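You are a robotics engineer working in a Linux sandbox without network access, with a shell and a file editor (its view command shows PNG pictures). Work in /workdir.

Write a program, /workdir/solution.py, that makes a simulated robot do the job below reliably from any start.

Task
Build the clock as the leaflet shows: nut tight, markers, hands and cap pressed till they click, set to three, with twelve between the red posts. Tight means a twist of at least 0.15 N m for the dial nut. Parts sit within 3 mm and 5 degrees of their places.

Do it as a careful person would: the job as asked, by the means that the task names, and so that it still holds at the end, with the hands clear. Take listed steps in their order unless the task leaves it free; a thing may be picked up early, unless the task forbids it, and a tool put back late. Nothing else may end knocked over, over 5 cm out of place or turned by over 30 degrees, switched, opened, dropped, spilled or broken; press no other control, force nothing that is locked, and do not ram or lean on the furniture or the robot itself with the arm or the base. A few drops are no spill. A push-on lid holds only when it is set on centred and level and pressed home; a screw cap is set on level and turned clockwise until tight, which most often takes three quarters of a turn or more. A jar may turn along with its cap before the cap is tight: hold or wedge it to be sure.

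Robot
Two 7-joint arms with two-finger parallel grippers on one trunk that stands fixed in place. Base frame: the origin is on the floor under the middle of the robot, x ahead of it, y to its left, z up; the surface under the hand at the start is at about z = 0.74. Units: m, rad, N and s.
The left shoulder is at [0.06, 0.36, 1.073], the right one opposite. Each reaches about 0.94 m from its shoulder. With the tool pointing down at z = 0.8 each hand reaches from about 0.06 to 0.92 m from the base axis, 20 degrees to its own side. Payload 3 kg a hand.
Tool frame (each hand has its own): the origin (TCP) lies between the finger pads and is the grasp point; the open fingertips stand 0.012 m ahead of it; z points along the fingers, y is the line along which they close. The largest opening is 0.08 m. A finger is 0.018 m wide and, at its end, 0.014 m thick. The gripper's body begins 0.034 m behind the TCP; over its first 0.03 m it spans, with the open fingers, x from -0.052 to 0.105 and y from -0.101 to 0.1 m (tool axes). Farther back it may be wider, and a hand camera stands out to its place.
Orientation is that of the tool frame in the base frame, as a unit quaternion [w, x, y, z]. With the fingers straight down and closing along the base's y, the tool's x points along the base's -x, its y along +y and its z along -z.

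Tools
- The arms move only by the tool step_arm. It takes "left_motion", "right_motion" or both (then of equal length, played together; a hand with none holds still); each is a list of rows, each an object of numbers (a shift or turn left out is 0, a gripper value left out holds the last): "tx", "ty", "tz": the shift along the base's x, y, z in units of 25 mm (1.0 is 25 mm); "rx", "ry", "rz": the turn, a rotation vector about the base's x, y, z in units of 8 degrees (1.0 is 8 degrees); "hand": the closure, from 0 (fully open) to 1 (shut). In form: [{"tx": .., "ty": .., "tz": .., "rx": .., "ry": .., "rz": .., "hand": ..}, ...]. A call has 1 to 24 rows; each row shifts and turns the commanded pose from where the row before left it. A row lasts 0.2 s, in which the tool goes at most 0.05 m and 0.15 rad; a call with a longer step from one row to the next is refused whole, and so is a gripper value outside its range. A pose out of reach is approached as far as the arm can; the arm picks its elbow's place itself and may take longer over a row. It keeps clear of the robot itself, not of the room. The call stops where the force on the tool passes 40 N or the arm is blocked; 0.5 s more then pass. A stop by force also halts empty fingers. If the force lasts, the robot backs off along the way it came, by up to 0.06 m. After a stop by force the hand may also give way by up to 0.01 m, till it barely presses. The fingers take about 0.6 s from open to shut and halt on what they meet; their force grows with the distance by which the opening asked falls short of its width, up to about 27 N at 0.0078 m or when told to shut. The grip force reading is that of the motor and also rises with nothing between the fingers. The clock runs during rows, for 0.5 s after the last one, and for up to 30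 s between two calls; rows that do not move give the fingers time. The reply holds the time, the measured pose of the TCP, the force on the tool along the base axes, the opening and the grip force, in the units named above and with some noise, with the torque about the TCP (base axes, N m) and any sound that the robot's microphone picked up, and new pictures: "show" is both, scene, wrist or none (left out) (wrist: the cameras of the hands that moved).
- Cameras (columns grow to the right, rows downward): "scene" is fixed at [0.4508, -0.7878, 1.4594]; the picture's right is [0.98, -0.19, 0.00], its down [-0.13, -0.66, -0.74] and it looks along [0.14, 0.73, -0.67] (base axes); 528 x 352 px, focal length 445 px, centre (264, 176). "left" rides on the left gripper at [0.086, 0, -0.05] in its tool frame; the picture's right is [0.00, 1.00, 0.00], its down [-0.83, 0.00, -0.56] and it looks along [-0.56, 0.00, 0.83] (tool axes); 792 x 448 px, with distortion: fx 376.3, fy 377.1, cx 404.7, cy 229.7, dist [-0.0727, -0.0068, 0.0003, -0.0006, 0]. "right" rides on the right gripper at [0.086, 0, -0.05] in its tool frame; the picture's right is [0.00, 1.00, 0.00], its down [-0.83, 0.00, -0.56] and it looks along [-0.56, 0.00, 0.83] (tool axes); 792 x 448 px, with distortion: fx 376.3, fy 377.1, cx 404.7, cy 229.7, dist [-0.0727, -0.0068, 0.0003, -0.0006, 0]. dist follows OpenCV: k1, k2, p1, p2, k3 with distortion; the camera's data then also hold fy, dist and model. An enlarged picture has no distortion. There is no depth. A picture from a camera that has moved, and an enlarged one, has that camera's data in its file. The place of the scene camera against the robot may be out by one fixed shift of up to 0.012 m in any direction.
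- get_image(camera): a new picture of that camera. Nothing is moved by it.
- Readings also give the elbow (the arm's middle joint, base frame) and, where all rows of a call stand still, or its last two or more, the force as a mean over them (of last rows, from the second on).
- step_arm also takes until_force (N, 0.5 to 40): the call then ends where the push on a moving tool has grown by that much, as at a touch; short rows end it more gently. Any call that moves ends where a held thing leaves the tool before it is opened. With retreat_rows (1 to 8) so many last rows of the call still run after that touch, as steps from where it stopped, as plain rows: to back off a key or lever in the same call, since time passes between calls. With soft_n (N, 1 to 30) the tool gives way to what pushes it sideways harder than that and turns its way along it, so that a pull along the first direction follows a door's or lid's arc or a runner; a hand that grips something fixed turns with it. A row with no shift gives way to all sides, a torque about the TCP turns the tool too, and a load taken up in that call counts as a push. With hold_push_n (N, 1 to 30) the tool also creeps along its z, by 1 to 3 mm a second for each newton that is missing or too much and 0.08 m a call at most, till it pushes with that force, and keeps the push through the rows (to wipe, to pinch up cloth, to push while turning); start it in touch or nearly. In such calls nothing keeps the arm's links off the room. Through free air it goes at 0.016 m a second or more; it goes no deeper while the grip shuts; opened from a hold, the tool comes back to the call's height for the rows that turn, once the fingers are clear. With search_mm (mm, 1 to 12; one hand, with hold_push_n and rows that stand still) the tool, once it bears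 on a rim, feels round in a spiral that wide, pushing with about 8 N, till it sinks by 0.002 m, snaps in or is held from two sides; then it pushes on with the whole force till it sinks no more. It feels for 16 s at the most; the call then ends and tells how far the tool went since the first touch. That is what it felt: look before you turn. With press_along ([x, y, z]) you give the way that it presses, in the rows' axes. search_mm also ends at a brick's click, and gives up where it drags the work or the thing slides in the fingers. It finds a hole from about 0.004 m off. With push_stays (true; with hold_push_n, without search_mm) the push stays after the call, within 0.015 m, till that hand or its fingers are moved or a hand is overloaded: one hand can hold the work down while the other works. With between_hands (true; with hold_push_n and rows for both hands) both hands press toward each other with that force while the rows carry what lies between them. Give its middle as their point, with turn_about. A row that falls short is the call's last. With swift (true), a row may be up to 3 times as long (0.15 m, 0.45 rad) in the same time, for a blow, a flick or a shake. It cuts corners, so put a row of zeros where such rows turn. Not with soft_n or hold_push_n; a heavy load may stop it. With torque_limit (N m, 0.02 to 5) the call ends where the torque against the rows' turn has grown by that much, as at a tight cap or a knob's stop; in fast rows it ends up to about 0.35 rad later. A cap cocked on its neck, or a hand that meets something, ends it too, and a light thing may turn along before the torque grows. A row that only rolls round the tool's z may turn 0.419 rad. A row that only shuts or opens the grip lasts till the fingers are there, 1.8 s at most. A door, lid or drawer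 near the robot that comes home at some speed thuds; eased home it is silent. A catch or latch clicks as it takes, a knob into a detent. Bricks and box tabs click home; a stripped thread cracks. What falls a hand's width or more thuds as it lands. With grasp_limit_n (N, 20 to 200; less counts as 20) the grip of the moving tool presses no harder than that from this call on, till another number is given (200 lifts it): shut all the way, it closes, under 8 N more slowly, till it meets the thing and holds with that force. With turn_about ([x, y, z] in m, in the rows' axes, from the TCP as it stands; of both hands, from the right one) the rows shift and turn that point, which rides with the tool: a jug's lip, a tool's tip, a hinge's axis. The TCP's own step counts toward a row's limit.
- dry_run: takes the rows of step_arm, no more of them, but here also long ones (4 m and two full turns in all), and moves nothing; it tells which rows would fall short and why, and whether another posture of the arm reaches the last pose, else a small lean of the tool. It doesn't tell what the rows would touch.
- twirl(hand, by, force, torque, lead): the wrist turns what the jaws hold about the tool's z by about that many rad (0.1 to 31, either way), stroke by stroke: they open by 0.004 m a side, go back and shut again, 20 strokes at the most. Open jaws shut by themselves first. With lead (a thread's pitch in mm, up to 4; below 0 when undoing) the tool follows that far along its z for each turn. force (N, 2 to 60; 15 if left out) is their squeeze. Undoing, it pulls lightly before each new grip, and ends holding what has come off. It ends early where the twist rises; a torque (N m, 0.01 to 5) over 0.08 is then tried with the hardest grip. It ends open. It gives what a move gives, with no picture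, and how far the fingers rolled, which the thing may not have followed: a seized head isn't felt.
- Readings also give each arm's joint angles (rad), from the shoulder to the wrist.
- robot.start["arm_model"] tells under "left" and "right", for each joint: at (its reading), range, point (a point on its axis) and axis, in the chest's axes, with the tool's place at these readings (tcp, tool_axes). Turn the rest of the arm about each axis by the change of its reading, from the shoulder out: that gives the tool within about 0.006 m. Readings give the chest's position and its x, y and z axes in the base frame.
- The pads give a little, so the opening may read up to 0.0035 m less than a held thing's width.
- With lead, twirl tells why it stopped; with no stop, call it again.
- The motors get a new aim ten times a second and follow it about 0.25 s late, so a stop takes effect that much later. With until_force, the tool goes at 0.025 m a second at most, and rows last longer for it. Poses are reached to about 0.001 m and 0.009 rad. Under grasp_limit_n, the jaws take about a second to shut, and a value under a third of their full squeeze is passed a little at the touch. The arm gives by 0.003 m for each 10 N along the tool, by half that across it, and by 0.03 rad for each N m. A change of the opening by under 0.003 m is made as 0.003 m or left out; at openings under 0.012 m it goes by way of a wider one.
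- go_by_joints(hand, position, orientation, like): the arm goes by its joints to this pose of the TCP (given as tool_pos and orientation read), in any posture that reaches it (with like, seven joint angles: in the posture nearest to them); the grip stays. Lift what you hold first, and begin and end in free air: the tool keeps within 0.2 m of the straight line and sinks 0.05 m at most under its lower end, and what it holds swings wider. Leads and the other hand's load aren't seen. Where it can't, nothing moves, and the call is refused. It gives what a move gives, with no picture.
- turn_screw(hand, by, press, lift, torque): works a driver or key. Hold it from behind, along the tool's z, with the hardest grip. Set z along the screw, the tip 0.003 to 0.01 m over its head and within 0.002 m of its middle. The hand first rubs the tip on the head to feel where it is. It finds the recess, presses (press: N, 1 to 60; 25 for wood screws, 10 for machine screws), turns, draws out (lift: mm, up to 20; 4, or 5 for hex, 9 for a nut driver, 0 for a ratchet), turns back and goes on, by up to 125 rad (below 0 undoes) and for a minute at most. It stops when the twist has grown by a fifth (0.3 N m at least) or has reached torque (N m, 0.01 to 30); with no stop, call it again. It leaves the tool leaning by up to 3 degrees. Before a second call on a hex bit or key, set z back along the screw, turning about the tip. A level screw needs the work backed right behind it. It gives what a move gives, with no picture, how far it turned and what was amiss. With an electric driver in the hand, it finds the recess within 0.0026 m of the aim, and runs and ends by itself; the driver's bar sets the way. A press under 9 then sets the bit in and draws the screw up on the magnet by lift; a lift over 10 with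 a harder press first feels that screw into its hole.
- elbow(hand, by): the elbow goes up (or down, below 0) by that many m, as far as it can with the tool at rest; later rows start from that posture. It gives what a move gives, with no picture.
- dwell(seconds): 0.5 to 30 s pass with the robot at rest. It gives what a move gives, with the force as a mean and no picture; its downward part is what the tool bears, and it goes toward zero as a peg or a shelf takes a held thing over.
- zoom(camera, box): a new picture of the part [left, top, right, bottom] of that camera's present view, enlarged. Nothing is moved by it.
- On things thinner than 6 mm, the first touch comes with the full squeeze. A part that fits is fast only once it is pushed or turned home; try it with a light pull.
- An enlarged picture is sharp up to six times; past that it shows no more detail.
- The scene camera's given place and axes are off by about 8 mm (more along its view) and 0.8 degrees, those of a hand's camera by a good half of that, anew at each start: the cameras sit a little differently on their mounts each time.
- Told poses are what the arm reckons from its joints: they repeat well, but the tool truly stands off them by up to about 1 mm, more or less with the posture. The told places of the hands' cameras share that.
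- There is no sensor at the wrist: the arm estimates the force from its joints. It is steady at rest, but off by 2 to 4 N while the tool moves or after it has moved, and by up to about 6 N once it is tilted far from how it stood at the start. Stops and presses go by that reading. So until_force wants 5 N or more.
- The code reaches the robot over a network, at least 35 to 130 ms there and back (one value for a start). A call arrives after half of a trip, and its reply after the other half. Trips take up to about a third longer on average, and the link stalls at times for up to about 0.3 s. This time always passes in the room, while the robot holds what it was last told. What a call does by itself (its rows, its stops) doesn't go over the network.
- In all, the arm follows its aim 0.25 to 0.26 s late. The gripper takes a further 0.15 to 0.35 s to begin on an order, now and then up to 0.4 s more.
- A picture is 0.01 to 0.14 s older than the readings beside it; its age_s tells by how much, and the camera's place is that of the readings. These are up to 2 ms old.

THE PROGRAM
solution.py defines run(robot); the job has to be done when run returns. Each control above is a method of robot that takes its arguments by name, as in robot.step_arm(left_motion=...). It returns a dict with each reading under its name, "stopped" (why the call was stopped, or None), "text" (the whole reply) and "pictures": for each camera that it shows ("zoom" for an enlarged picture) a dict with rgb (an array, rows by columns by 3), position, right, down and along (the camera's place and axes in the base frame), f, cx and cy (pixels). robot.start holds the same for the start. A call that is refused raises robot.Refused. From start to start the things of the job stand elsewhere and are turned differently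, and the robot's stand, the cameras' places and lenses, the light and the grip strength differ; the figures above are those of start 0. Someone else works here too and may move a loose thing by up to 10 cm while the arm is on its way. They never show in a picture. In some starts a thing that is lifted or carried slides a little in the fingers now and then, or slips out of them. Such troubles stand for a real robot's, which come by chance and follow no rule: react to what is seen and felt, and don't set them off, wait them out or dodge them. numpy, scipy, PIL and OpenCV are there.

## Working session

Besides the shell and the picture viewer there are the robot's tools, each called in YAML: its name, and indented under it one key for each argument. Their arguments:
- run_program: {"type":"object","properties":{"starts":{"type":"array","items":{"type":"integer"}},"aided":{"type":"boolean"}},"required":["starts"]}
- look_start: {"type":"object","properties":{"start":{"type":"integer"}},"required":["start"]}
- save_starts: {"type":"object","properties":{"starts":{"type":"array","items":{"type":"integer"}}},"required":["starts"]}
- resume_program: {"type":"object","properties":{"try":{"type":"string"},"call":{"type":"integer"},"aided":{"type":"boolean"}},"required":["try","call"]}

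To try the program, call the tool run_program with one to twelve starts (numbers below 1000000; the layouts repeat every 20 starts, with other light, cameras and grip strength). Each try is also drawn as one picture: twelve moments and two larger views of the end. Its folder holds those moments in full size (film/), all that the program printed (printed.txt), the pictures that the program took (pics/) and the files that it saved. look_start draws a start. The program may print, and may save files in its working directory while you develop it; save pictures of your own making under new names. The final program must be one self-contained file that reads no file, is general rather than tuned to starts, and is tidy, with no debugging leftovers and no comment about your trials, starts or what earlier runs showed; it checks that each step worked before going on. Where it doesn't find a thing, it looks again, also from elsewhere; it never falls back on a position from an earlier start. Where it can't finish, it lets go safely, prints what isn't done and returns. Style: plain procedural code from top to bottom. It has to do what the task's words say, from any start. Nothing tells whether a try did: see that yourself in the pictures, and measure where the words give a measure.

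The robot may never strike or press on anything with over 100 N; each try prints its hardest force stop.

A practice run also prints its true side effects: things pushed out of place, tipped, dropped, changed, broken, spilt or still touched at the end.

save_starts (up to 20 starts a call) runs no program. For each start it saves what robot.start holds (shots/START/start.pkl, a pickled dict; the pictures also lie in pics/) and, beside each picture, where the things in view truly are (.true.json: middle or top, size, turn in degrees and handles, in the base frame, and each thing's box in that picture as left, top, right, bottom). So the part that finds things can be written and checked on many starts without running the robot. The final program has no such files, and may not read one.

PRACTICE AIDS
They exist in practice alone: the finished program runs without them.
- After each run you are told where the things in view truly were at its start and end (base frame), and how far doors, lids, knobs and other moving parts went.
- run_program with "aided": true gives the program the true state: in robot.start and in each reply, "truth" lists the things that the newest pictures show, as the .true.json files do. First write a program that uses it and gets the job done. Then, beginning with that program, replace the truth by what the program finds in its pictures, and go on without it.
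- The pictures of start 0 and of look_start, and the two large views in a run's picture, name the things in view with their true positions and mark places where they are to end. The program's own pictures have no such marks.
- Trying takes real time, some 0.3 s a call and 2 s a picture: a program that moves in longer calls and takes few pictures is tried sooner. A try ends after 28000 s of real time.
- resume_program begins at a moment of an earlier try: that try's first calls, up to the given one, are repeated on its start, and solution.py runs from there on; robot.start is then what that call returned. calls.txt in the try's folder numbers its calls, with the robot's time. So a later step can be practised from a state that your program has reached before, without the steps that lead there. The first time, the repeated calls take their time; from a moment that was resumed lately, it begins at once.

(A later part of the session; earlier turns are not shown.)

run_program:
  starts: [0,3,6,9]

```text
start 0: the program ran to its end; ended at 1128 s after 810 calls; force stops 0; side effects: none; picture: runs/024_start0/film.png
truly, at the start (base frame, m): clock cradle middle [0.66, -0.115, 0.772], turned -81.0 degrees; clock movement middle [0.485, -0.291, 0.779], turned 26.0 degrees; rubber washer middle [0.664, 0.209, 0.758], turned -87.0 degrees; poured panel middle [0.685, -0.371, 0.792], turned -92.0 degrees; brass washer middle [0.667, 0.155, 0.757], turned -87.0 degrees; dial nut middle [0.67, 0.1, 0.753], turned -87.0 degrees; large marker middle [0.51, 0.201, 0.761], turned -87.0 degrees; small marker middle [0.554, 0.203, 0.761], turned -87.0 degrees; small marker middle [0.556, 0.157, 0.761], turned -87.0 degrees; large marker middle [0.512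, 0.155, 0.761], turned -87.0 degrees; small marker middle [0.558, 0.111, 0.761], turned -87.0 degrees; small marker middle [0.561, 0.065, 0.761], turned -87.0 degrees; large marker middle [0.514, 0.109, 0.761], turned -87.0 degrees; small marker middle [0.597, 0.205, 0.761], turned -87.0 degrees; small marker middle [0.6, 0.159, 0.761], turned -87.0 degrees; large marker middle [0.517, 0.063, 0.761], turned -87.0 degrees
truly, at the end (base frame, m): clock cradle middle [0.657, -0.115, 0.772], turned -80.0 degrees; clock movement middle [0.667, -0.113, 0.804], turned -80.0 degrees; rubber washer middle [0.657, -0.115, 0.792], turned -88.0 degrees; poured panel middle [0.657, -0.115, 0.797], turned -80.0 degrees; brass washer middle [0.657, -0.115, 0.801], turned -86.0 degrees; dial nut middle [0.657, -0.115, 0.807], turned -58.0 degrees; large marker middle [0.585, -0.127, 0.802], turned -84.0 degrees; small marker middle [0.589, -0.09, 0.802], turned -81.0 degrees; small marker middle [0.713, -0.068, 0.802], turned -85.0 degrees; large marker middle [0.645, -0.043, 0.802], turned -85.0 degrees; small marker middle [0.726, -0.14, 0.802], turned -86.0 degrees; small marker middle [0.704, -0.171, 0.802], turned -41.0 degrees; large marker middle [0.729, -0.102, 0.802], turned -85.0 degrees; small marker middle [0.611, -0.059, 0.802], turned -86.0 degrees; small marker middle [0.601, -0.161, 0.802], turned -85.0 degrees; large marker middle [0.67, -0.187, 0.803], turned -57.0 degrees
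brass washer: the brass washer does not lie flat in its place
small marker 1: the hole is not to be seen
small marker 2: the hole is not to be seen

start 3: the program ran to its end; ended at 584 s after 393 calls; force stops 0; side effects: none; picture: runs/024_start3/film.png
truly, at the start (base frame, m): clock cradle middle [0.636, -0.062, 0.772], turned 4.0 degrees; clock movement middle [0.566, -0.305, 0.779], turned 93.0 degrees; rubber washer middle [0.713, 0.261, 0.758], turned -89.0 degrees; poured panel middle [0.739, -0.351, 0.792], turned -95.0 degrees; brass washer middle [0.714, 0.207, 0.757], turned -89.0 degrees; dial nut middle [0.714, 0.152, 0.753], turned -89.0 degrees; large marker middle [0.558, 0.259, 0.761], turned -89.0 degrees; small marker middle [0.602, 0.259, 0.761], turned -89.0 degrees; small marker middle [0.603, 0.213, 0.761], turned -89.0 degrees; large marker middle [0.559, 0.213, 0.761], turned -89.0 degrees; small marker middle [0.603, 0.167, 0.761], turned -89.0 degrees; small marker middle [0.604, 0.121, 0.761], turned -89.0 degrees; large marker middle [0.559, 0.167, 0.761], turned -89.0 degrees; small marker middle [0.646, 0.26, 0.761], turned -89.0 degrees; small marker middle [0.647, 0.214, 0.761], turned -89.0 degrees; large marker middle [0.56, 0.121, 0.761], turned -89.0 degrees
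truly, at the end (base frame, m): clock cradle middle [0.634, -0.061, 0.772], turned 4.0 degrees; clock movement middle [0.634, -0.051, 0.804], turned 4.0 degrees; rubber washer middle [0.634, -0.061, 0.792], turned -69.0 degrees; poured panel middle [0.738, -0.35, 0.792], turned -94.0 degrees; brass washer middle [0.714, 0.207, 0.757], turned -89.0 degrees; dial nut middle [0.714, 0.152, 0.753], turned -89.0 degrees; large marker middle [0.558, 0.259, 0.761], turned -89.0 degrees; small marker middle [0.602, 0.259, 0.761], turned -89.0 degrees; small marker middle [0.603, 0.213, 0.761], turned -89.0 degrees; large marker middle [0.559, 0.213, 0.761], turned -89.0 degrees; small marker middle [0.603, 0.167, 0.761], turned -89.0 degrees; small marker middle [0.604, 0.121, 0.761], turned -89.0 degrees; large marker middle [0.559, 0.167, 0.761], turned -89.0 degrees; small marker middle [0.646, 0.26, 0.761], turned -89.0 degrees; small marker middle [0.647, 0.214, 0.761], turned -89.0 degrees; large marker middle [0.56, 0.121, 0.761], turned -89.0 degrees
rubber washer: the rubber washer does not lie flat in its place
panel: the left hand fell short of its goal
panel: the left hand fell short of its goal
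panel: the left hand fell short of its goal
panel: the left hand fell short of its goal
panel: the left hand fell short of its goal
GAVE UP panel

start 6: the program ran to its end; ended at 1308 s after 981 calls; force stops 0; side effects: none; picture: runs/024_start6/film.png
truly, at the start (base frame, m): clock cradle middle [0.517, -0.105, 0.772], turned 169.0 degrees; clock movement middle [0.373, -0.294, 0.779], turned -98.0 degrees; rubber washer middle [0.51, 0.214, 0.758], turned -90.0 degrees; poured panel middle [0.523, -0.375, 0.792], turned -98.0 degrees; brass washer middle [0.51, 0.16, 0.757], turned -90.0 degrees; dial nut middle [0.51, 0.105, 0.753], turned -90.0 degrees; large marker middle [0.355, 0.214, 0.761], turned -90.0 degrees; small marker middle [0.399, 0.214, 0.761], turned -90.0 degrees; small marker middle [0.399, 0.168, 0.761], turned -90.0 degrees; large marker middle [0.355, 0.168, 0.761], turned -90.0 degrees; small marker middle [0.399, 0.122, 0.761], turned -90.0 degrees; small marker middle [0.399, 0.076, 0.761], turned -90.0 degrees; large marker middle [0.355, 0.122, 0.761], turned -90.0 degrees; small marker middle [0.443, 0.214, 0.761], turned -90.0 degrees; small marker middle [0.443, 0.168, 0.761], turned -90.0 degrees; large marker middle [0.355, 0.076, 0.761], turned -90.0 degrees
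truly, at the end (base frame, m): clock cradle middle [0.511, -0.103, 0.772], turned 169.0 degrees; clock movement middle [0.509, -0.112, 0.804], turned 168.0 degrees; rubber washer middle [0.511, -0.103, 0.792], turned -93.0 degrees; poured panel middle [0.511, -0.102, 0.797], turned -101.0 degrees; brass washer middle [0.512, -0.103, 0.801], turned -64.0 degrees; dial nut middle [0.511, -0.102, 0.807], turned -39.0 degrees; large marker middle [0.525, -0.031, 0.802], turned -91.0 degrees; small marker middle [0.565, -0.151, 0.802], turned -99.0 degrees; small marker middle [0.487, -0.033, 0.802], turned -90.0 degrees; large marker middle [0.439, -0.088, 0.802], turned -82.0 degrees; small marker middle [0.456, -0.054, 0.802], turned -30.0 degrees; small marker middle [0.58, -0.079, 0.802], turned -60.0 degrees; large marker middle [0.582, -0.117, 0.802], turned -91.0 degrees; small marker middle [0.534, -0.172, 0.802], turned -89.0 degrees; small marker middle [0.441, -0.126, 0.802], turned -90.0 degrees; large marker middle [0.496, -0.174, 0.802], turned -90.0 degrees
large marker 3: the large marker was not found
small marker 1: the small marker does not go on
small marker 8: the small marker slipped out of the fingers
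hour hand: it found no way there; nothing moved
hour hand: it found no way there; nothing moved
cap: the shaft is not where it was

start 9: the program ran to its end; ended at 447 s after 300 calls; force stops 0; side effects: none; picture: runs/024_start9/film.png
truly, at the start (base frame, m): clock cradle middle [0.652, -0.119, 0.772], turned 98.0 degrees; clock movement middle [0.535, -0.345, 0.779], turned -95.0 degrees; rubber washer middle [0.671, 0.208, 0.758], turned -93.0 degrees; poured panel middle [0.689, -0.42, 0.792], turned -95.0 degrees; brass washer middle [0.668, 0.154, 0.757], turned -93.0 degrees; dial nut middle [0.665, 0.099, 0.753], turned -93.0 degrees; large marker middle [0.516, 0.215, 0.761], turned -93.0 degrees; small marker middle [0.56, 0.213, 0.761], turned -93.0 degrees; small marker middle [0.558, 0.167, 0.761], turned -93.0 degrees; large marker middle [0.514, 0.169, 0.761], turned -93.0 degrees; small marker middle [0.555, 0.121, 0.761], turned -93.0 degrees; small marker middle [0.553, 0.075, 0.761], turned -93.0 degrees; large marker middle [0.511, 0.123, 0.761], turned -93.0 degrees; small marker middle [0.604, 0.211, 0.761], turned -93.0 degrees; small marker middle [0.602, 0.165, 0.761], turned -93.0 degrees; large marker middle [0.509, 0.077, 0.761], turned -93.0 degrees
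truly, at the end (base frame, m): clock cradle middle [0.652, -0.119, 0.772], turned 98.0 degrees; clock movement middle [0.643, -0.12, 0.804], turned 98.0 degrees; rubber washer middle [0.653, -0.119, 0.792], turned -92.0 degrees; poured panel middle [0.687, -0.419, 0.792], turned -96.0 degrees; brass washer middle [0.668, 0.154, 0.757], turned -93.0 degrees; dial nut middle [0.665, 0.099, 0.753], turned -93.0 degrees; large marker middle [0.516, 0.215, 0.761], turned -93.0 degrees; small marker middle [0.56, 0.213, 0.761], turned -93.0 degrees; small marker middle [0.558, 0.167, 0.761], turned -93.0 degrees; large marker middle [0.514, 0.169, 0.761], turned -93.0 degrees; small marker middle [0.555, 0.121, 0.761], turned -93.0 degrees; small marker middle [0.553, 0.075, 0.761], turned -93.0 degrees; large marker middle [0.511, 0.123, 0.761], turned -93.0 degrees; small marker middle [0.604, 0.211, 0.761], turned -93.0 degrees; small marker middle [0.602, 0.165, 0.761], turned -93.0 degrees; large marker middle [0.509, 0.077, 0.761], turned -93.0 degrees
panel: the left hand fell short of its goal
panel: the left hand fell short of its goal
panel: the left hand fell short of its goal
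panel: the left hand fell short of its goal
panel: the left hand fell short of its goal
GAVE UP panel
```

```bash
cd /workdir; ls; ls dev runs; wc -l dev/p*.py; cat dev/s.sh dev/build.sh
```

```text
__pycache__
dev
dev_ctx2
pics
runs
shots
solution.py
start0
tmp
dev:
ba.py
build.sh
collect.py
data.py
geo.py
hook.py
l.sh
lib0.py
m.py
mont.py
p1_base.py
p2_vision.py
p3_find.py
p4_handle.py
p5_movement.py
p6_parts.py
p7_panel.py
p9_run.py
s.sh
t1.py
t2.py
t3.py
t4.py
t5.py
t6.py
t7.py
t8.py
util.py

runs:
002_start0
003_start0
004_start0
005_start0
006_start0
007_start1
007_start10
007_start14
007_start18
007_start3
007_start4
008_start0
008_start14
008_start9
009_start14
010_start14
011_start14
012_start14
013_start14
014_start14
015_start14
016_start14
017_start14
018_start14
019_start14
020_start14
021_start14
022_start14
023_start14
024_start0
024_start3
024_start6
024_start9
  356 dev/p1_base.py
  271 dev/p2_vision.py
  145 dev/p3_find.py
  172 dev/p4_handle.py
  140 dev/p5_movement.py
  384 dev/p6_parts.py
  171 dev/p7_panel.py
   45 dev/p9_run.py
 1684 total
#!/bin/bash
# summary of a run's log, one line per step; s.sh RUN [first step [last step]]
grep -v "^  #" /workdir/runs/$1/log.txt | cut -c1-150 | sed 's/  */ /g; s/\[ /[/g; s/ \]/]/g' | awk -v a=${2:-0} -v b=${3:-99} '/^==/{on=($3>=a&&$3<=b); if(on)printf "\n%s:",$0;next}on{printf "%s;",$0}' | cut -c1-${C:-1000}; echo
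#!/bin/bash
# usage: build.sh [LAST] [RESUME_DIR STEP]
cd /workdir
R=None; [ -n "$2" ] && R="('$2',$3)"
{ cat dev/p[0-9]*.py; [ -f dev/x.py ] && cat dev/x.py; echo; echo "LAST=${1:-None}; RESUME=$R; VERBOSE=${V:-0}; KEEP=${K:-1}"; cat dev/hook.py; } > solution.py
python3 -m pyflakes solution.py 2>/dev/null | grep -v "redefinition\|imported but" ; python3 -m py_compile solution.py
[ -n "$2" ] && grep "== step $3 " runs/$2/log.txt
true
```

```bash
cd /workdir; cat dev/p1_base.py dev/p4_handle.py
```

```text
"""Builds the poured clock: movement, rubber washer, panel, brass washer, nut, markers, hands, cap."""
from functools import partial
from types import SimpleNamespace

import cv2
import numpy as np
from scipy.ndimage import gaussian_filter1d, maximum_filter
from scipy.optimize import least_squares
from scipy.spatial.transform import Rotation

MM = 0.001
DEG = np.pi / 180
UP = np.array([0.0, 0.0, 1.0])
HANDS = ("left", "right")

# The robot. A tool pose is (x, y, z, yaw, lean about x, lean about y); yaw 0 has the camera toward the robot.
SIDE = {"left": 1, "right": -1}
TOOL_DOWN = np.diag([-1.0, 1.0, -1.0])
FULL_OPENING = 80 * MM
FINGERTIP = 12 * MM
TABLE_Z = 0.74

# The kit. Heights are above the table unless a name says otherwise.
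BOARD = 9 * MM
CASE_HALF, CASE_HEIGHT = 27.5 * MM, 16.5 * MM
SHAFT = ((4 * MM, 36.8 * MM), (2.35 * MM, 46 * MM), (1.35 * MM, 60 * MM))  # radius, top above the case's foot
HANGER = (46.5 * MM, 8.5 * MM, 2 * MM)  # reach from the shaft, half width, height above the case's foot
POCKET_FLOOR, POCKET_TOP, SEAT, GUIDE_TOP = 34.5 * MM, 39.6 * MM, 54 * MM, 63.5 * MM
POST = (74.2 * MM, 101 * MM)
PANEL_HALF, PANEL_THICKNESS, PANEL_ON_BLOCK = 90 * MM, 6 * MM, 55 * MM
HOLE_CIRCLE = 73 * MM
NUT_PITCH, NUT_TWIST = 1 * MM, 0.24  # the twist in N m, with a margin over the 0.15 asked for
HOLE_RADIUS = {"large marker": 3.85 * MM, "small marker": 2.62 * MM, "shaft": 4.5 * MM}
SEATS = {"rubber washer": CASE_HEIGHT, "brass washer": 26.3 * MM, "dial nut": 28.3 * MM,  # above the case's foot
         "hour hand": 39.6 * MM, "minute hand": 48.2 * MM, "cap": 56.2 * MM}


def round_part(radius, height, top, grip, tint, bore=0.0, bevel=0.0, pin=0.0, blade=()):
    """Sizes in millimetres. top is the height of its top where it is laid out, grip how far the fingertips reach below that."""
    return SimpleNamespace(radius=radius * MM, height=height * MM, top=top * MM, grip=grip * MM, tint=tint,
                           bore=bore * MM, bevel=bevel * MM, pin=pin * MM, blade=np.array(blade) * MM)


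PARTS = {
    "rubber washer": round_part(13, 4, 20, 4.5, "grey", bore=4.4),
    "brass washer": round_part(11, 2, 18, 3.2, "gold", bore=4.4),
    "dial nut": round_part(11.4, 9, 18, 7, "grey", bore=4.3, bevel=0.75),
    "large marker": round_part(8, 9, 28, 7, "gold", bevel=0.8, pin=5),
    "small marker": round_part(6, 9, 28, 7, "grey", bevel=0.8, pin=5),
    "hour hand": round_part(7, 8, 17, 6, "gold", bore=2.6, blade=((12, 3.8), (33, 6.5), (46, 0.3))),
    "minute hand": round_part(7, 8, 17, 6, "gold", bore=1.6, blade=((12, 3), (48, 4.5), (66, 0.3))),
    "cap": round_part(6, 9, 18, 7, "red"),
}

W = SimpleNamespace()  # the robot and what is known so far


class Trouble(Exception):
    """A step did not go as planned."""


# ---------------------------------------------------------------- frames

def frame(position=(0, 0, 0), rotation=np.eye(3)):
    result = np.eye(4)
    result[:3, :3], result[:3, 3] = rotation, position
    return result


def turn(vector):
    return Rotation.from_rotvec(vector).as_matrix()


def turn_vector(rotation):
    return Rotation.from_matrix(rotation).as_rotvec()


def upright(position, yaw=0.0):
    return frame(position, turn(yaw * UP))


def nudge(x):
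    """The frame for three shifts and a rotation vector."""
    return frame(x[:3], turn(x[3:6]))


def place(pose, points):
    return np.asarray(points, float) @ pose[:3, :3].T + pose[:3, 3]


def inverse(pose):
    return np.linalg.inv(pose)


def heading(angle):
    return np.stack([np.cos(angle), np.sin(angle), np.zeros_like(angle)], -1)


def bearing(vector):
    return np.arctan2(vector[1], vector[0])


def wrap(angle, period=2 * np.pi):
    return (angle + period / 2) % period - period / 2


def unit(vectors):
    return vectors / np.linalg.norm(vectors, axis=-1, keepdims=True)


def apart(a, b):
    """Level distance between two points."""
    return float(np.hypot(a[0] - b[0], a[1] - b[1]))


def tool_frame(pose):
    return frame(pose[:3], turn([pose[4], pose[5], 0]) @ turn(pose[3] * UP) @ TOOL_DOWN)


def tool_pose(tool, near_yaw):
    """The inverse of tool_frame, with the yaw that lies nearest to near_yaw."""
    axis = np.cross(UP, -tool[:3, 2])
    lean = axis / np.sinc(np.arccos(np.clip(-tool[2, 2], -1, 1)) / np.pi)
    yaw = bearing((turn(-lean) @ tool[:3, :3] @ TOOL_DOWN)[:, 0])
    return np.r_[tool[:3, 3], near_yaw + wrap(yaw - near_yaw), lean[:2]]


def pose_at(position, yaw=0.0, pitch=0.0):
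    """A tool pose; a pitch above zero makes the camera look more steeply down."""
    return np.r_[position, yaw, pitch * heading(yaw + np.pi / 2)[:2]]


def raised(pose, by):
    return pose + np.r_[0, 0, by, 0, 0, 0]


# ---------------------------------------------------------------- moving

def note(reply):
    W.reply, W.settled = reply, False
    W.clicks += any(word in line for line in reply["text"].splitlines() if line.startswith("heard")
                    for word in ("snap", "click"))
    return reply


def reading(hand, name):
    return np.array(W.reply[f"{hand}_{name}"])


def tool_now(hand):
    w, x, y, z = reading(hand, "orientation")
    return frame(reading(hand, "tool_pos"), Rotation.from_quat([x, y, z, w]).as_matrix())


def pose_now(hand):
    return tool_pose(tool_now(hand), W.aim[hand][3])


def opening(hand):
    return float(reading(hand, "grip_width"))


def row(shift=np.zeros(3), spin=np.zeros(3)):
    values = np.r_[np.asarray(shift) / (25 * MM), np.asarray(spin) / (8 * DEG)]
    return dict(zip(("tx", "ty", "tz", "rx", "ry", "rz"), map(float, values)))


def play(paths, **options):
    """Runs the hands through lists of tool poses, one row each. Returns why it was stopped, or None."""
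    count = len(next(iter(paths.values())))
    for first in range(0, count, 24):
        motions = {}
        for hand, path in paths.items():
            tools = [tool_frame(pose) for pose in [W.aim[hand], *path[first:first + 24]]]
            motions[hand + "_motion"] = [row(b[:3, 3] - a[:3, 3], turn_vector(b[:3, :3] @ a[:3, :3].T))
                                         for a, b in zip(tools, tools[1:])]
        stopped = note(W.robot.step_arm(**motions, **options))["stopped"]
        for hand, path in paths.items():
            done = path[first:first + 24]
            W.aim[hand] = np.array(done[len(done) // 2 if stopped else -1])
            if stopped:
                W.aim[hand] = pose_now(hand)
        if stopped and "left the tool" in stopped and W.held is not None:
            raise Trouble(f"the {W.held.name} slipped out of the fingers")
        if stopped:
            return stopped
    return None


def lines(goals, speed):
    """Straight paths from the present aims to the goals, all with the same number of rows."""
    steps = 1
    for hand, goal in goals.items():
        change = goal - W.aim[hand]
        steps = max(steps, np.linalg.norm(change[:3]) / (0.2 * speed),
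                    (abs(change[3]) + np.linalg.norm(change[4:])) / 0.14)
    return {hand: list(np.linspace(W.aim[hand], goal, int(np.ceil(steps)) + 1)[1:]) for hand, goal in goals.items()}


def move_hands(goals, speed=0.2):
    """A move through free air. The arm lands up to half a millimetre off its aim, so the aim is averaged."""
    stopped = play(lines(goals, speed))
    if stopped:
        raise Trouble(f"a move was stopped: {stopped}")
    for hand, goal in goals.items():
        error = pose_now(hand) - goal
        if np.linalg.norm(error[:3]) > 6 * MM:
            W.aim[hand] = goal + error
            raise Trouble(f"the {hand} hand fell short of its goal")
        W.aim[hand] = goal + 0.3 * error


def move(hand, goal, speed=0.2):
    move_hands({hand: goal}, speed)


def lift(hand, by, speed=0.1):
    """Straight up from a touch or a press, after which the aim is no longer known."""
    play(lines({hand: raised(W.aim[hand], by)}, speed))
    W.aim[hand] = pose_now(hand)


def set_jaws(hand, width, **options):
    closure = float(np.clip(1 - width / FULL_OPENING, 0, 1))
    note(W.robot.step_arm(**{hand + "_motion": [{"hand": closure}]}, **options))


def rest(seconds=0.5):
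    note(W.robot.dwell(seconds=seconds))
    W.settled = True


def shoulder(hand):
    return np.array([0.06, 0.36 * SIDE[hand], 1.073])


def azimuth(hand, pose):
    return bearing(pose[:3] - shoulder(hand))


def spare_reach(hand, pose):
    """How much farther the arm could stretch at this tool pose."""
    axis = tool_frame(pose)[:3, 2]
    offset = pose[:3] - 0.207 * axis - shoulder(hand)
    along = offset @ axis
    return 0.719 - np.hypot(along, np.linalg.norm(offset - along * axis) - 0.088)


def spare_roll(hand, pose):
    """How far the last wrist joint stays from its stops at this tool pose."""
    roll = SIDE[hand] * (pose[3] - azimuth(hand, pose))
    return min(119 * DEG - roll, roll + 209 * DEG)


# ---------------------------------------------------------------- cameras

def told_camera(picture):
    axes = np.array([picture["right"], picture["down"], picture["along"]]).T
    return frame(picture["position"], Rotation.from_matrix(axes).as_matrix())


def project(view, points):
    seen = (np.asarray(points) - view.camera[:3, 3]) @ view.camera[:3, :3]
    return seen[..., :2] / np.maximum(seen[..., 2:], 1e-3) * view.f + view.centre


def on_level(view, pixels, z):
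    """Where the rays through these pixels meet the height z."""
    slopes = (np.asarray(pixels) - view.centre) / view.f
    rays = np.concatenate([slopes, np.ones_like(slopes[..., :1])], -1) @ view.camera[:3, :3].T
    return view.camera[:3, 3] + rays * (z - view.camera[2, 3]) / rays[..., 2:]


def hide(view, corners):
    """Marks the part of a view that a convex body with these corners covers."""
    hull = cv2.convexHull(np.clip(project(view, corners), -2e4, 2e4).astype(np.int32))
    cv2.fillConvexPoly(view.clear, hull, 0)


def make_view(hand, picture, rgb, f, centre, clear):
    """A picture with its calibrated camera, the tool's frame at that moment and the fingers masked."""
    tool = frame(reading(hand, "tool_pos"), (told_camera(picture) @ inverse(W.told_mount[hand]))[:3, :3])
    view = SimpleNamespace(hand=hand, shade=np.log(rgb.astype(np.float32) + 16), clear=clear, fields={},
                           f=f, centre=np.array(centre), tool=tool, camera=tool @ W.mount[hand])
    half, margin = opening(hand) / 2, W.mount_doubt[hand]
    for side in (-1, 1):
        for sections in (((0.012, 0, 0.014), (-0.006, 0, 0.014)), ((-0.006, 0.005, 0.014), (-0.03, 0.013, 0.03))):
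            hide(view, place(tool, [(x * (0.0095 + margin), side * (half + y), z + margin) for x in (-1, 1)
                                    for z, inner, outer in sections for y in (inner - margin, outer + margin)]))
    return view


def enlarge(hand, box):
    if not W.settled:
        rest()
    return W.robot.zoom(camera=hand, box=[float(edge) for edge in box])["pictures"]["zoom"]


def close_view(hand, points, margin):
    """An enlarged picture that holds these points with a margin around them."""
    lens = W.lens[hand]
    seen = place(inverse(tool_now(hand) @ W.mount[hand]), np.atleast_2d(points))
    slopes = seen[:, :2] / seen[:, 2:]
    square = (slopes ** 2).sum(1, keepdims=True).clip(0, 2)
    pixels = slopes * (1 + lens.k1 * square + lens.k2 * square ** 2) * lens.f + lens.centre
    spread = margin * lens.f / seen[:, 2:] * np.sqrt(1 + square)
    low, high = (pixels - spread).min(0), (pixels + spread).max(0)
    size = lens.size * np.clip(((high - low) / lens.size).max(), 1 / 6, 1)
    corner = np.clip((low + high - size) / 2, 0, lens.size - size)
    picture = enlarge(hand, np.r_[corner, corner + size])
    rgb = picture["rgb"]
    centre = (picture["cx"] - 0.5, picture["cy"] - 0.5)
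    return make_view(hand, picture, rgb, picture["f"], centre, np.ones(rgb.shape[:2], np.uint8))


def wide_view(hand):
    """The camera's whole field at twice its resolution, blended from four enlarged pictures."""
    lens = W.lens[hand]
    f, size, centre = 2 * lens.f, tuple(int(n) for n in 2.1 * lens.size), 2.1 * lens.centre
    total, weights = np.zeros((size[1], size[0], 3), np.float32), np.zeros(size[::-1], np.float32)
    for corner in np.array([(0, 0), (0.46, 0), (0, 0.46), (0.46, 0.46)]):
        picture = enlarge(hand, np.r_[corner * lens.size, (corner + 0.54) * lens.size])
        scale = f / picture["f"]
        warp = np.c_[scale * np.eye(2), centre - scale * np.array([picture["cx"] - 0.5, picture["cy"] - 0.5])]
        inside = np.pad(np.ones(np.array(picture["rgb"].shape[:2]) - 4, np.uint8), 2)
        weight = cv2.warpAffine(cv2.distanceTransform(inside, cv2.DIST_L1, 3), warp, size)
        tile = cv2.warpAffine(picture["rgb"], warp, size).astype(np.float32)
        shared = (weight > 1) & (weights > 1)
        if shared.any():
            tile *= (total[shared] / weights[shared, None]).sum(0) / tile[shared].sum(0)
        total += tile * weight[..., None]
        weights += weight
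    rgb = total / np.maximum(weights, 1e-6)[..., None]
    return make_view(hand, picture, rgb, f, centre, (weights > 1).astype(np.uint8))


def viewpoint(hand, target, distance, yaw=0.0, pitch=0.0):
    """The tool pose that has the target in the middle of the hand's picture."""
    pose = pose_at(np.zeros(3), yaw, pitch)
    pose[:3] = target - place(tool_frame(pose) @ W.mount[hand], [0, 0, distance])
    return pose


def begin(robot):
    W.robot, W.clicks, W.table, W.views, W.held, W.filled = robot, 0, TABLE_Z, [], None, set()
    W.cradle = W.movement = W.panel = None
    note(robot.start)
    W.aim, W.lens, W.told_mount, W.mount, W.mount_doubt = {}, {}, {}, {}, {}
    for hand in HANDS:
        picture = robot.start["pictures"][hand]
        W.aim[hand] = tool_pose(tool_now(hand), 0.0)
        W.lens[hand] = SimpleNamespace(f=picture["f"], centre=np.array([picture["cx"], picture["cy"]]),
                                       k1=picture["dist"][0], k2=picture["dist"][1],
                                       size=np.array(picture["rgb"].shape[1::-1], float))
        W.told_mount[hand] = inverse(tool_now(hand)) @ told_camera(picture)
        W.mount[hand], W.mount_doubt[hand] = W.told_mount[hand], 8 * MM


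# ---------------------------------------------------------------- getting about and looking around

CARRY = 140 * MM  # the height above the table at which the tool travels
PARKING = {"left": (0.5, 0.35, 1.2), "right": (0.36, -0.44, 1.05)}
LOOKOUTS = {"left": ((0.53, 0.17, 1.02, 22), (0.55, 0.17, 1.0, 0), (0.52, -0.02, 1.04, 15), (0.45, 0.28, 1.0, 25)),
            "right": ((0.51, -0.3, 1.08, 22), (0.55, -0.3, 1.0, 0), (0.52, -0.1, 1.04, 15), (0.45, -0.45, 1.0, 25))}
CALIBRATION_VIEWS = ((-70, 12, 0.22), (0, -8, 0.27), (0, 18, 0.2), (80, 25, 0.2), (160, 12, 0.22))  # yaw, pitch, range


def other(hand):
    return HANDS[hand == "left"]


def rise(hand):
    """Straight up to the travelling height."""
    for _ in range(2):
        short = W.table + CARRY - W.aim[hand][2]
        if short > 3 * MM:
            lift(hand, short, 0.2)


def swing(hand, goal):
    """Turns the tool on the spot by the last joint alone, and sets the elbow upright over the arm."""
    joints, angle = reading(hand, "joint angles"), azimuth(hand, goal)
    like = [-SIDE[hand] * angle, joints[1], 0.0, joints[3], 0.0, joints[5], SIDE[hand] * (goal[3] - angle)]
    x, y, z, w = Rotation.from_matrix(tool_frame(goal)[:3, :3]).as_quat().tolist()
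    reply = note(W.robot.go_by_joints(hand=hand, position=goal[:3].tolist(), orientation=[w, x, y, z],
                                      like=[float(joint) for joint in like]))
    W.aim[hand] = goal.copy()
    if reply["stopped"]:
        W.aim[hand] = pose_now(hand)
        raise Trouble(f"a turn was stopped: {reply['stopped']}")


def cross(hand, goal):
    """A move high above the table. Big turns by rows would swing the elbow out, so they are left to the wrist."""
    unturned = goal.copy()
    unturned[3] = W.aim[hand][3] + azimuth(hand, goal) - azimuth(hand, W.aim[hand])
    small = abs(goal[3] - unturned[3]) < 50 * DEG
    if small or np.abs(unturned - W.aim[hand]).max() > 2 * MM:
        move(hand, goal if small else unturned)
    if abs(reading(hand, "joint angles")[2]) > 0.3:
        high = raised(goal, max(0.0, W.table + 0.22 - goal[2]))
        move(hand, raised(W.aim[hand], high[2] - goal[2]))
        swing(hand, high)
        move(hand, goal)
    elif not small:
        swing(hand, goal)


def park(hand):
    goal = pose_at(PARKING[hand])
    if np.abs(W.aim[hand] - goal).max() > 0.02:
        rise(hand)
        cross(hand, goal)


def travel(hand, goal):
    """Up, across and down to a tool pose, with the other hand out of the way."""
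    park(other(hand))
    if apart(goal, W.aim[hand]) > 15 * MM or np.abs(goal[3:] - W.aim[hand][3:]).max() > 10 * DEG:
        rise(hand)
        cross(hand, raised(goal, max(0.0, W.table + CARRY - goal[2])))
        if goal[2] > W.table + CARRY - MM:
            return
    move(hand, goal)


def lookout(hand, index):
    *position, pitch = LOOKOUTS[hand][index]
    return pose_at(position, 0.0, pitch * DEG)


def look_around(hand):
    """Yields wide pictures of the table: the latest ones first, then new ones from place after place."""
    yield from sorted(W.views[::-1], key=lambda view: view.hand != hand)[:4]
    for looker in (hand, other(hand)):
        for index in range(len(LOOKOUTS[looker])):
            travel(looker, lookout(looker, index))
            W.views.append(wide_view(looker))
            yield W.views[-1]


def calibration_marks(view):
    """The panel's holes for the right camera, the markers in their rack for the left one."""
    if view.hand == "right":
        panel = find_panel(view, W.table + PANEL_ON_BLOCK)
        if panel is None:
            return [], []
        outlines = [partial(hole_outline, hole_kind(hour)) for hour in range(12)]
        return outlines, place(panel, hole_places())
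    markers = [(name, pose) for name in ("small marker", "large marker") for pose in find_parts(view, name)]
    middle = np.median([pose[:3, 3] for _, pose in markers] or [np.zeros(3)], 0)
    markers = [(name, pose) for name, pose in markers if apart(pose[:3, 3], middle) < 0.13]
    if len(markers) < 6:
        return [], []
    pixels = project(view, [pose[:3, 3] for _, pose in markers])
    return ([partial(round_outline, PARTS[name]) for name, _ in markers],
            on_level(view, pixels, W.table + PARTS["small marker"].top))


def calibrate(hand):
    """Finds how a camera really sits on its hand, by looking at the same marks from all round."""
    for index in (0, 1, 0, 2, 3):
        W.mount[hand] = W.told_mount[hand]
        travel(hand, lookout(hand, index))
        overview = wide_view(hand)
        outlines, marks = calibration_marks(overview)
        if not outlines:
            continue
        views = []
        for yaw, pitch, distance in CALIBRATION_VIEWS:
            yaw = yaw if hand == "right" else -yaw - 20
            travel(hand, viewpoint(hand, np.mean(marks, 0), distance, yaw * DEG, pitch * DEG))
            views.append(close_view(hand, marks, 25 * MM))
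        marks, spread = solve_mount(views, outlines, marks, size_known=hand == "right")
        if spread < 0.5 * MM:
            W.mount_doubt[hand] = 1.5 * MM
            overview.camera = overview.tool @ W.mount[hand]
            W.views.append(overview)
            if hand == "right":
                W.table = marks[0, 2] - PANEL_ON_BLOCK
            return
    raise Trouble(f"the {hand} camera could not be calibrated")


# ---------------------------------------------------------------- gripping and feeling

def touch_down(hand, z, force=6.0, step=1.0 * MM):
    """Lowers the tool slowly to the height z. Returns whether it touched something on the way."""
    goal = raised(W.aim[hand], z - W.aim[hand][2])
    return play(lines({hand: goal}, step / 0.2), until_force=force) is not None


def holds(hand, width):
    return width - 4.5 * MM < opening(hand) < width + 1.5 * MM


def grip(hand, width, soft=False):
    """Shuts the jaws, on a soft thing only just. Returns whether they stand as on a thing of this width."""
    set_jaws(hand, width - 3 * MM if soft else 0)
    return holds(hand, width)


def let_go():
    hand, width = W.held.hand, W.held.width
    W.held = None
    set_jaws(hand, width + 8 * MM)
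    lift(hand, 30 * MM)


def push(hand, force, seconds=1.6, **options):
    """Presses along the tool with this force."""
    note(W.robot.step_arm(**{hand + "_motion": [row()] * round(seconds / 0.2)}, hold_push_n=force, **options))
    W.aim[hand] = pose_now(hand)


def clearance(pose):
    """How far the underside of the hand's body and camera stays from the clock at this tool pose."""
    body = [(x, y, -34) for x in np.linspace(-52, 52, 5) for y in np.linspace(-101, 101, 15)]
    camera = [(x, y, -34) for x in (70, 88, 105) for y in (-35, 0, 35)]
    points = place(inverse(W.cradle) @ tool_frame(pose), np.array(body + camera) * MM)
    level = np.abs(points[:, :2]).max(1)
    return min(np.maximum(level - half, points[:, 2] - top).min() for half, top in ((POST[1], 70 * MM), (12 * MM, 98 * MM)))


def yaw_choices(hand, position, yaws):
    """The given yaws and their full turns that the wrist can take at this place, nearest to neutral first."""
    choices = [wrap(yaw) + turns * 2 * np.pi for yaw in yaws for turns in (-1, 0, 1)]
    return sorted((yaw for yaw in choices if spare_roll(hand, pose_at(position, yaw)) > 8 * DEG), key=abs)
```

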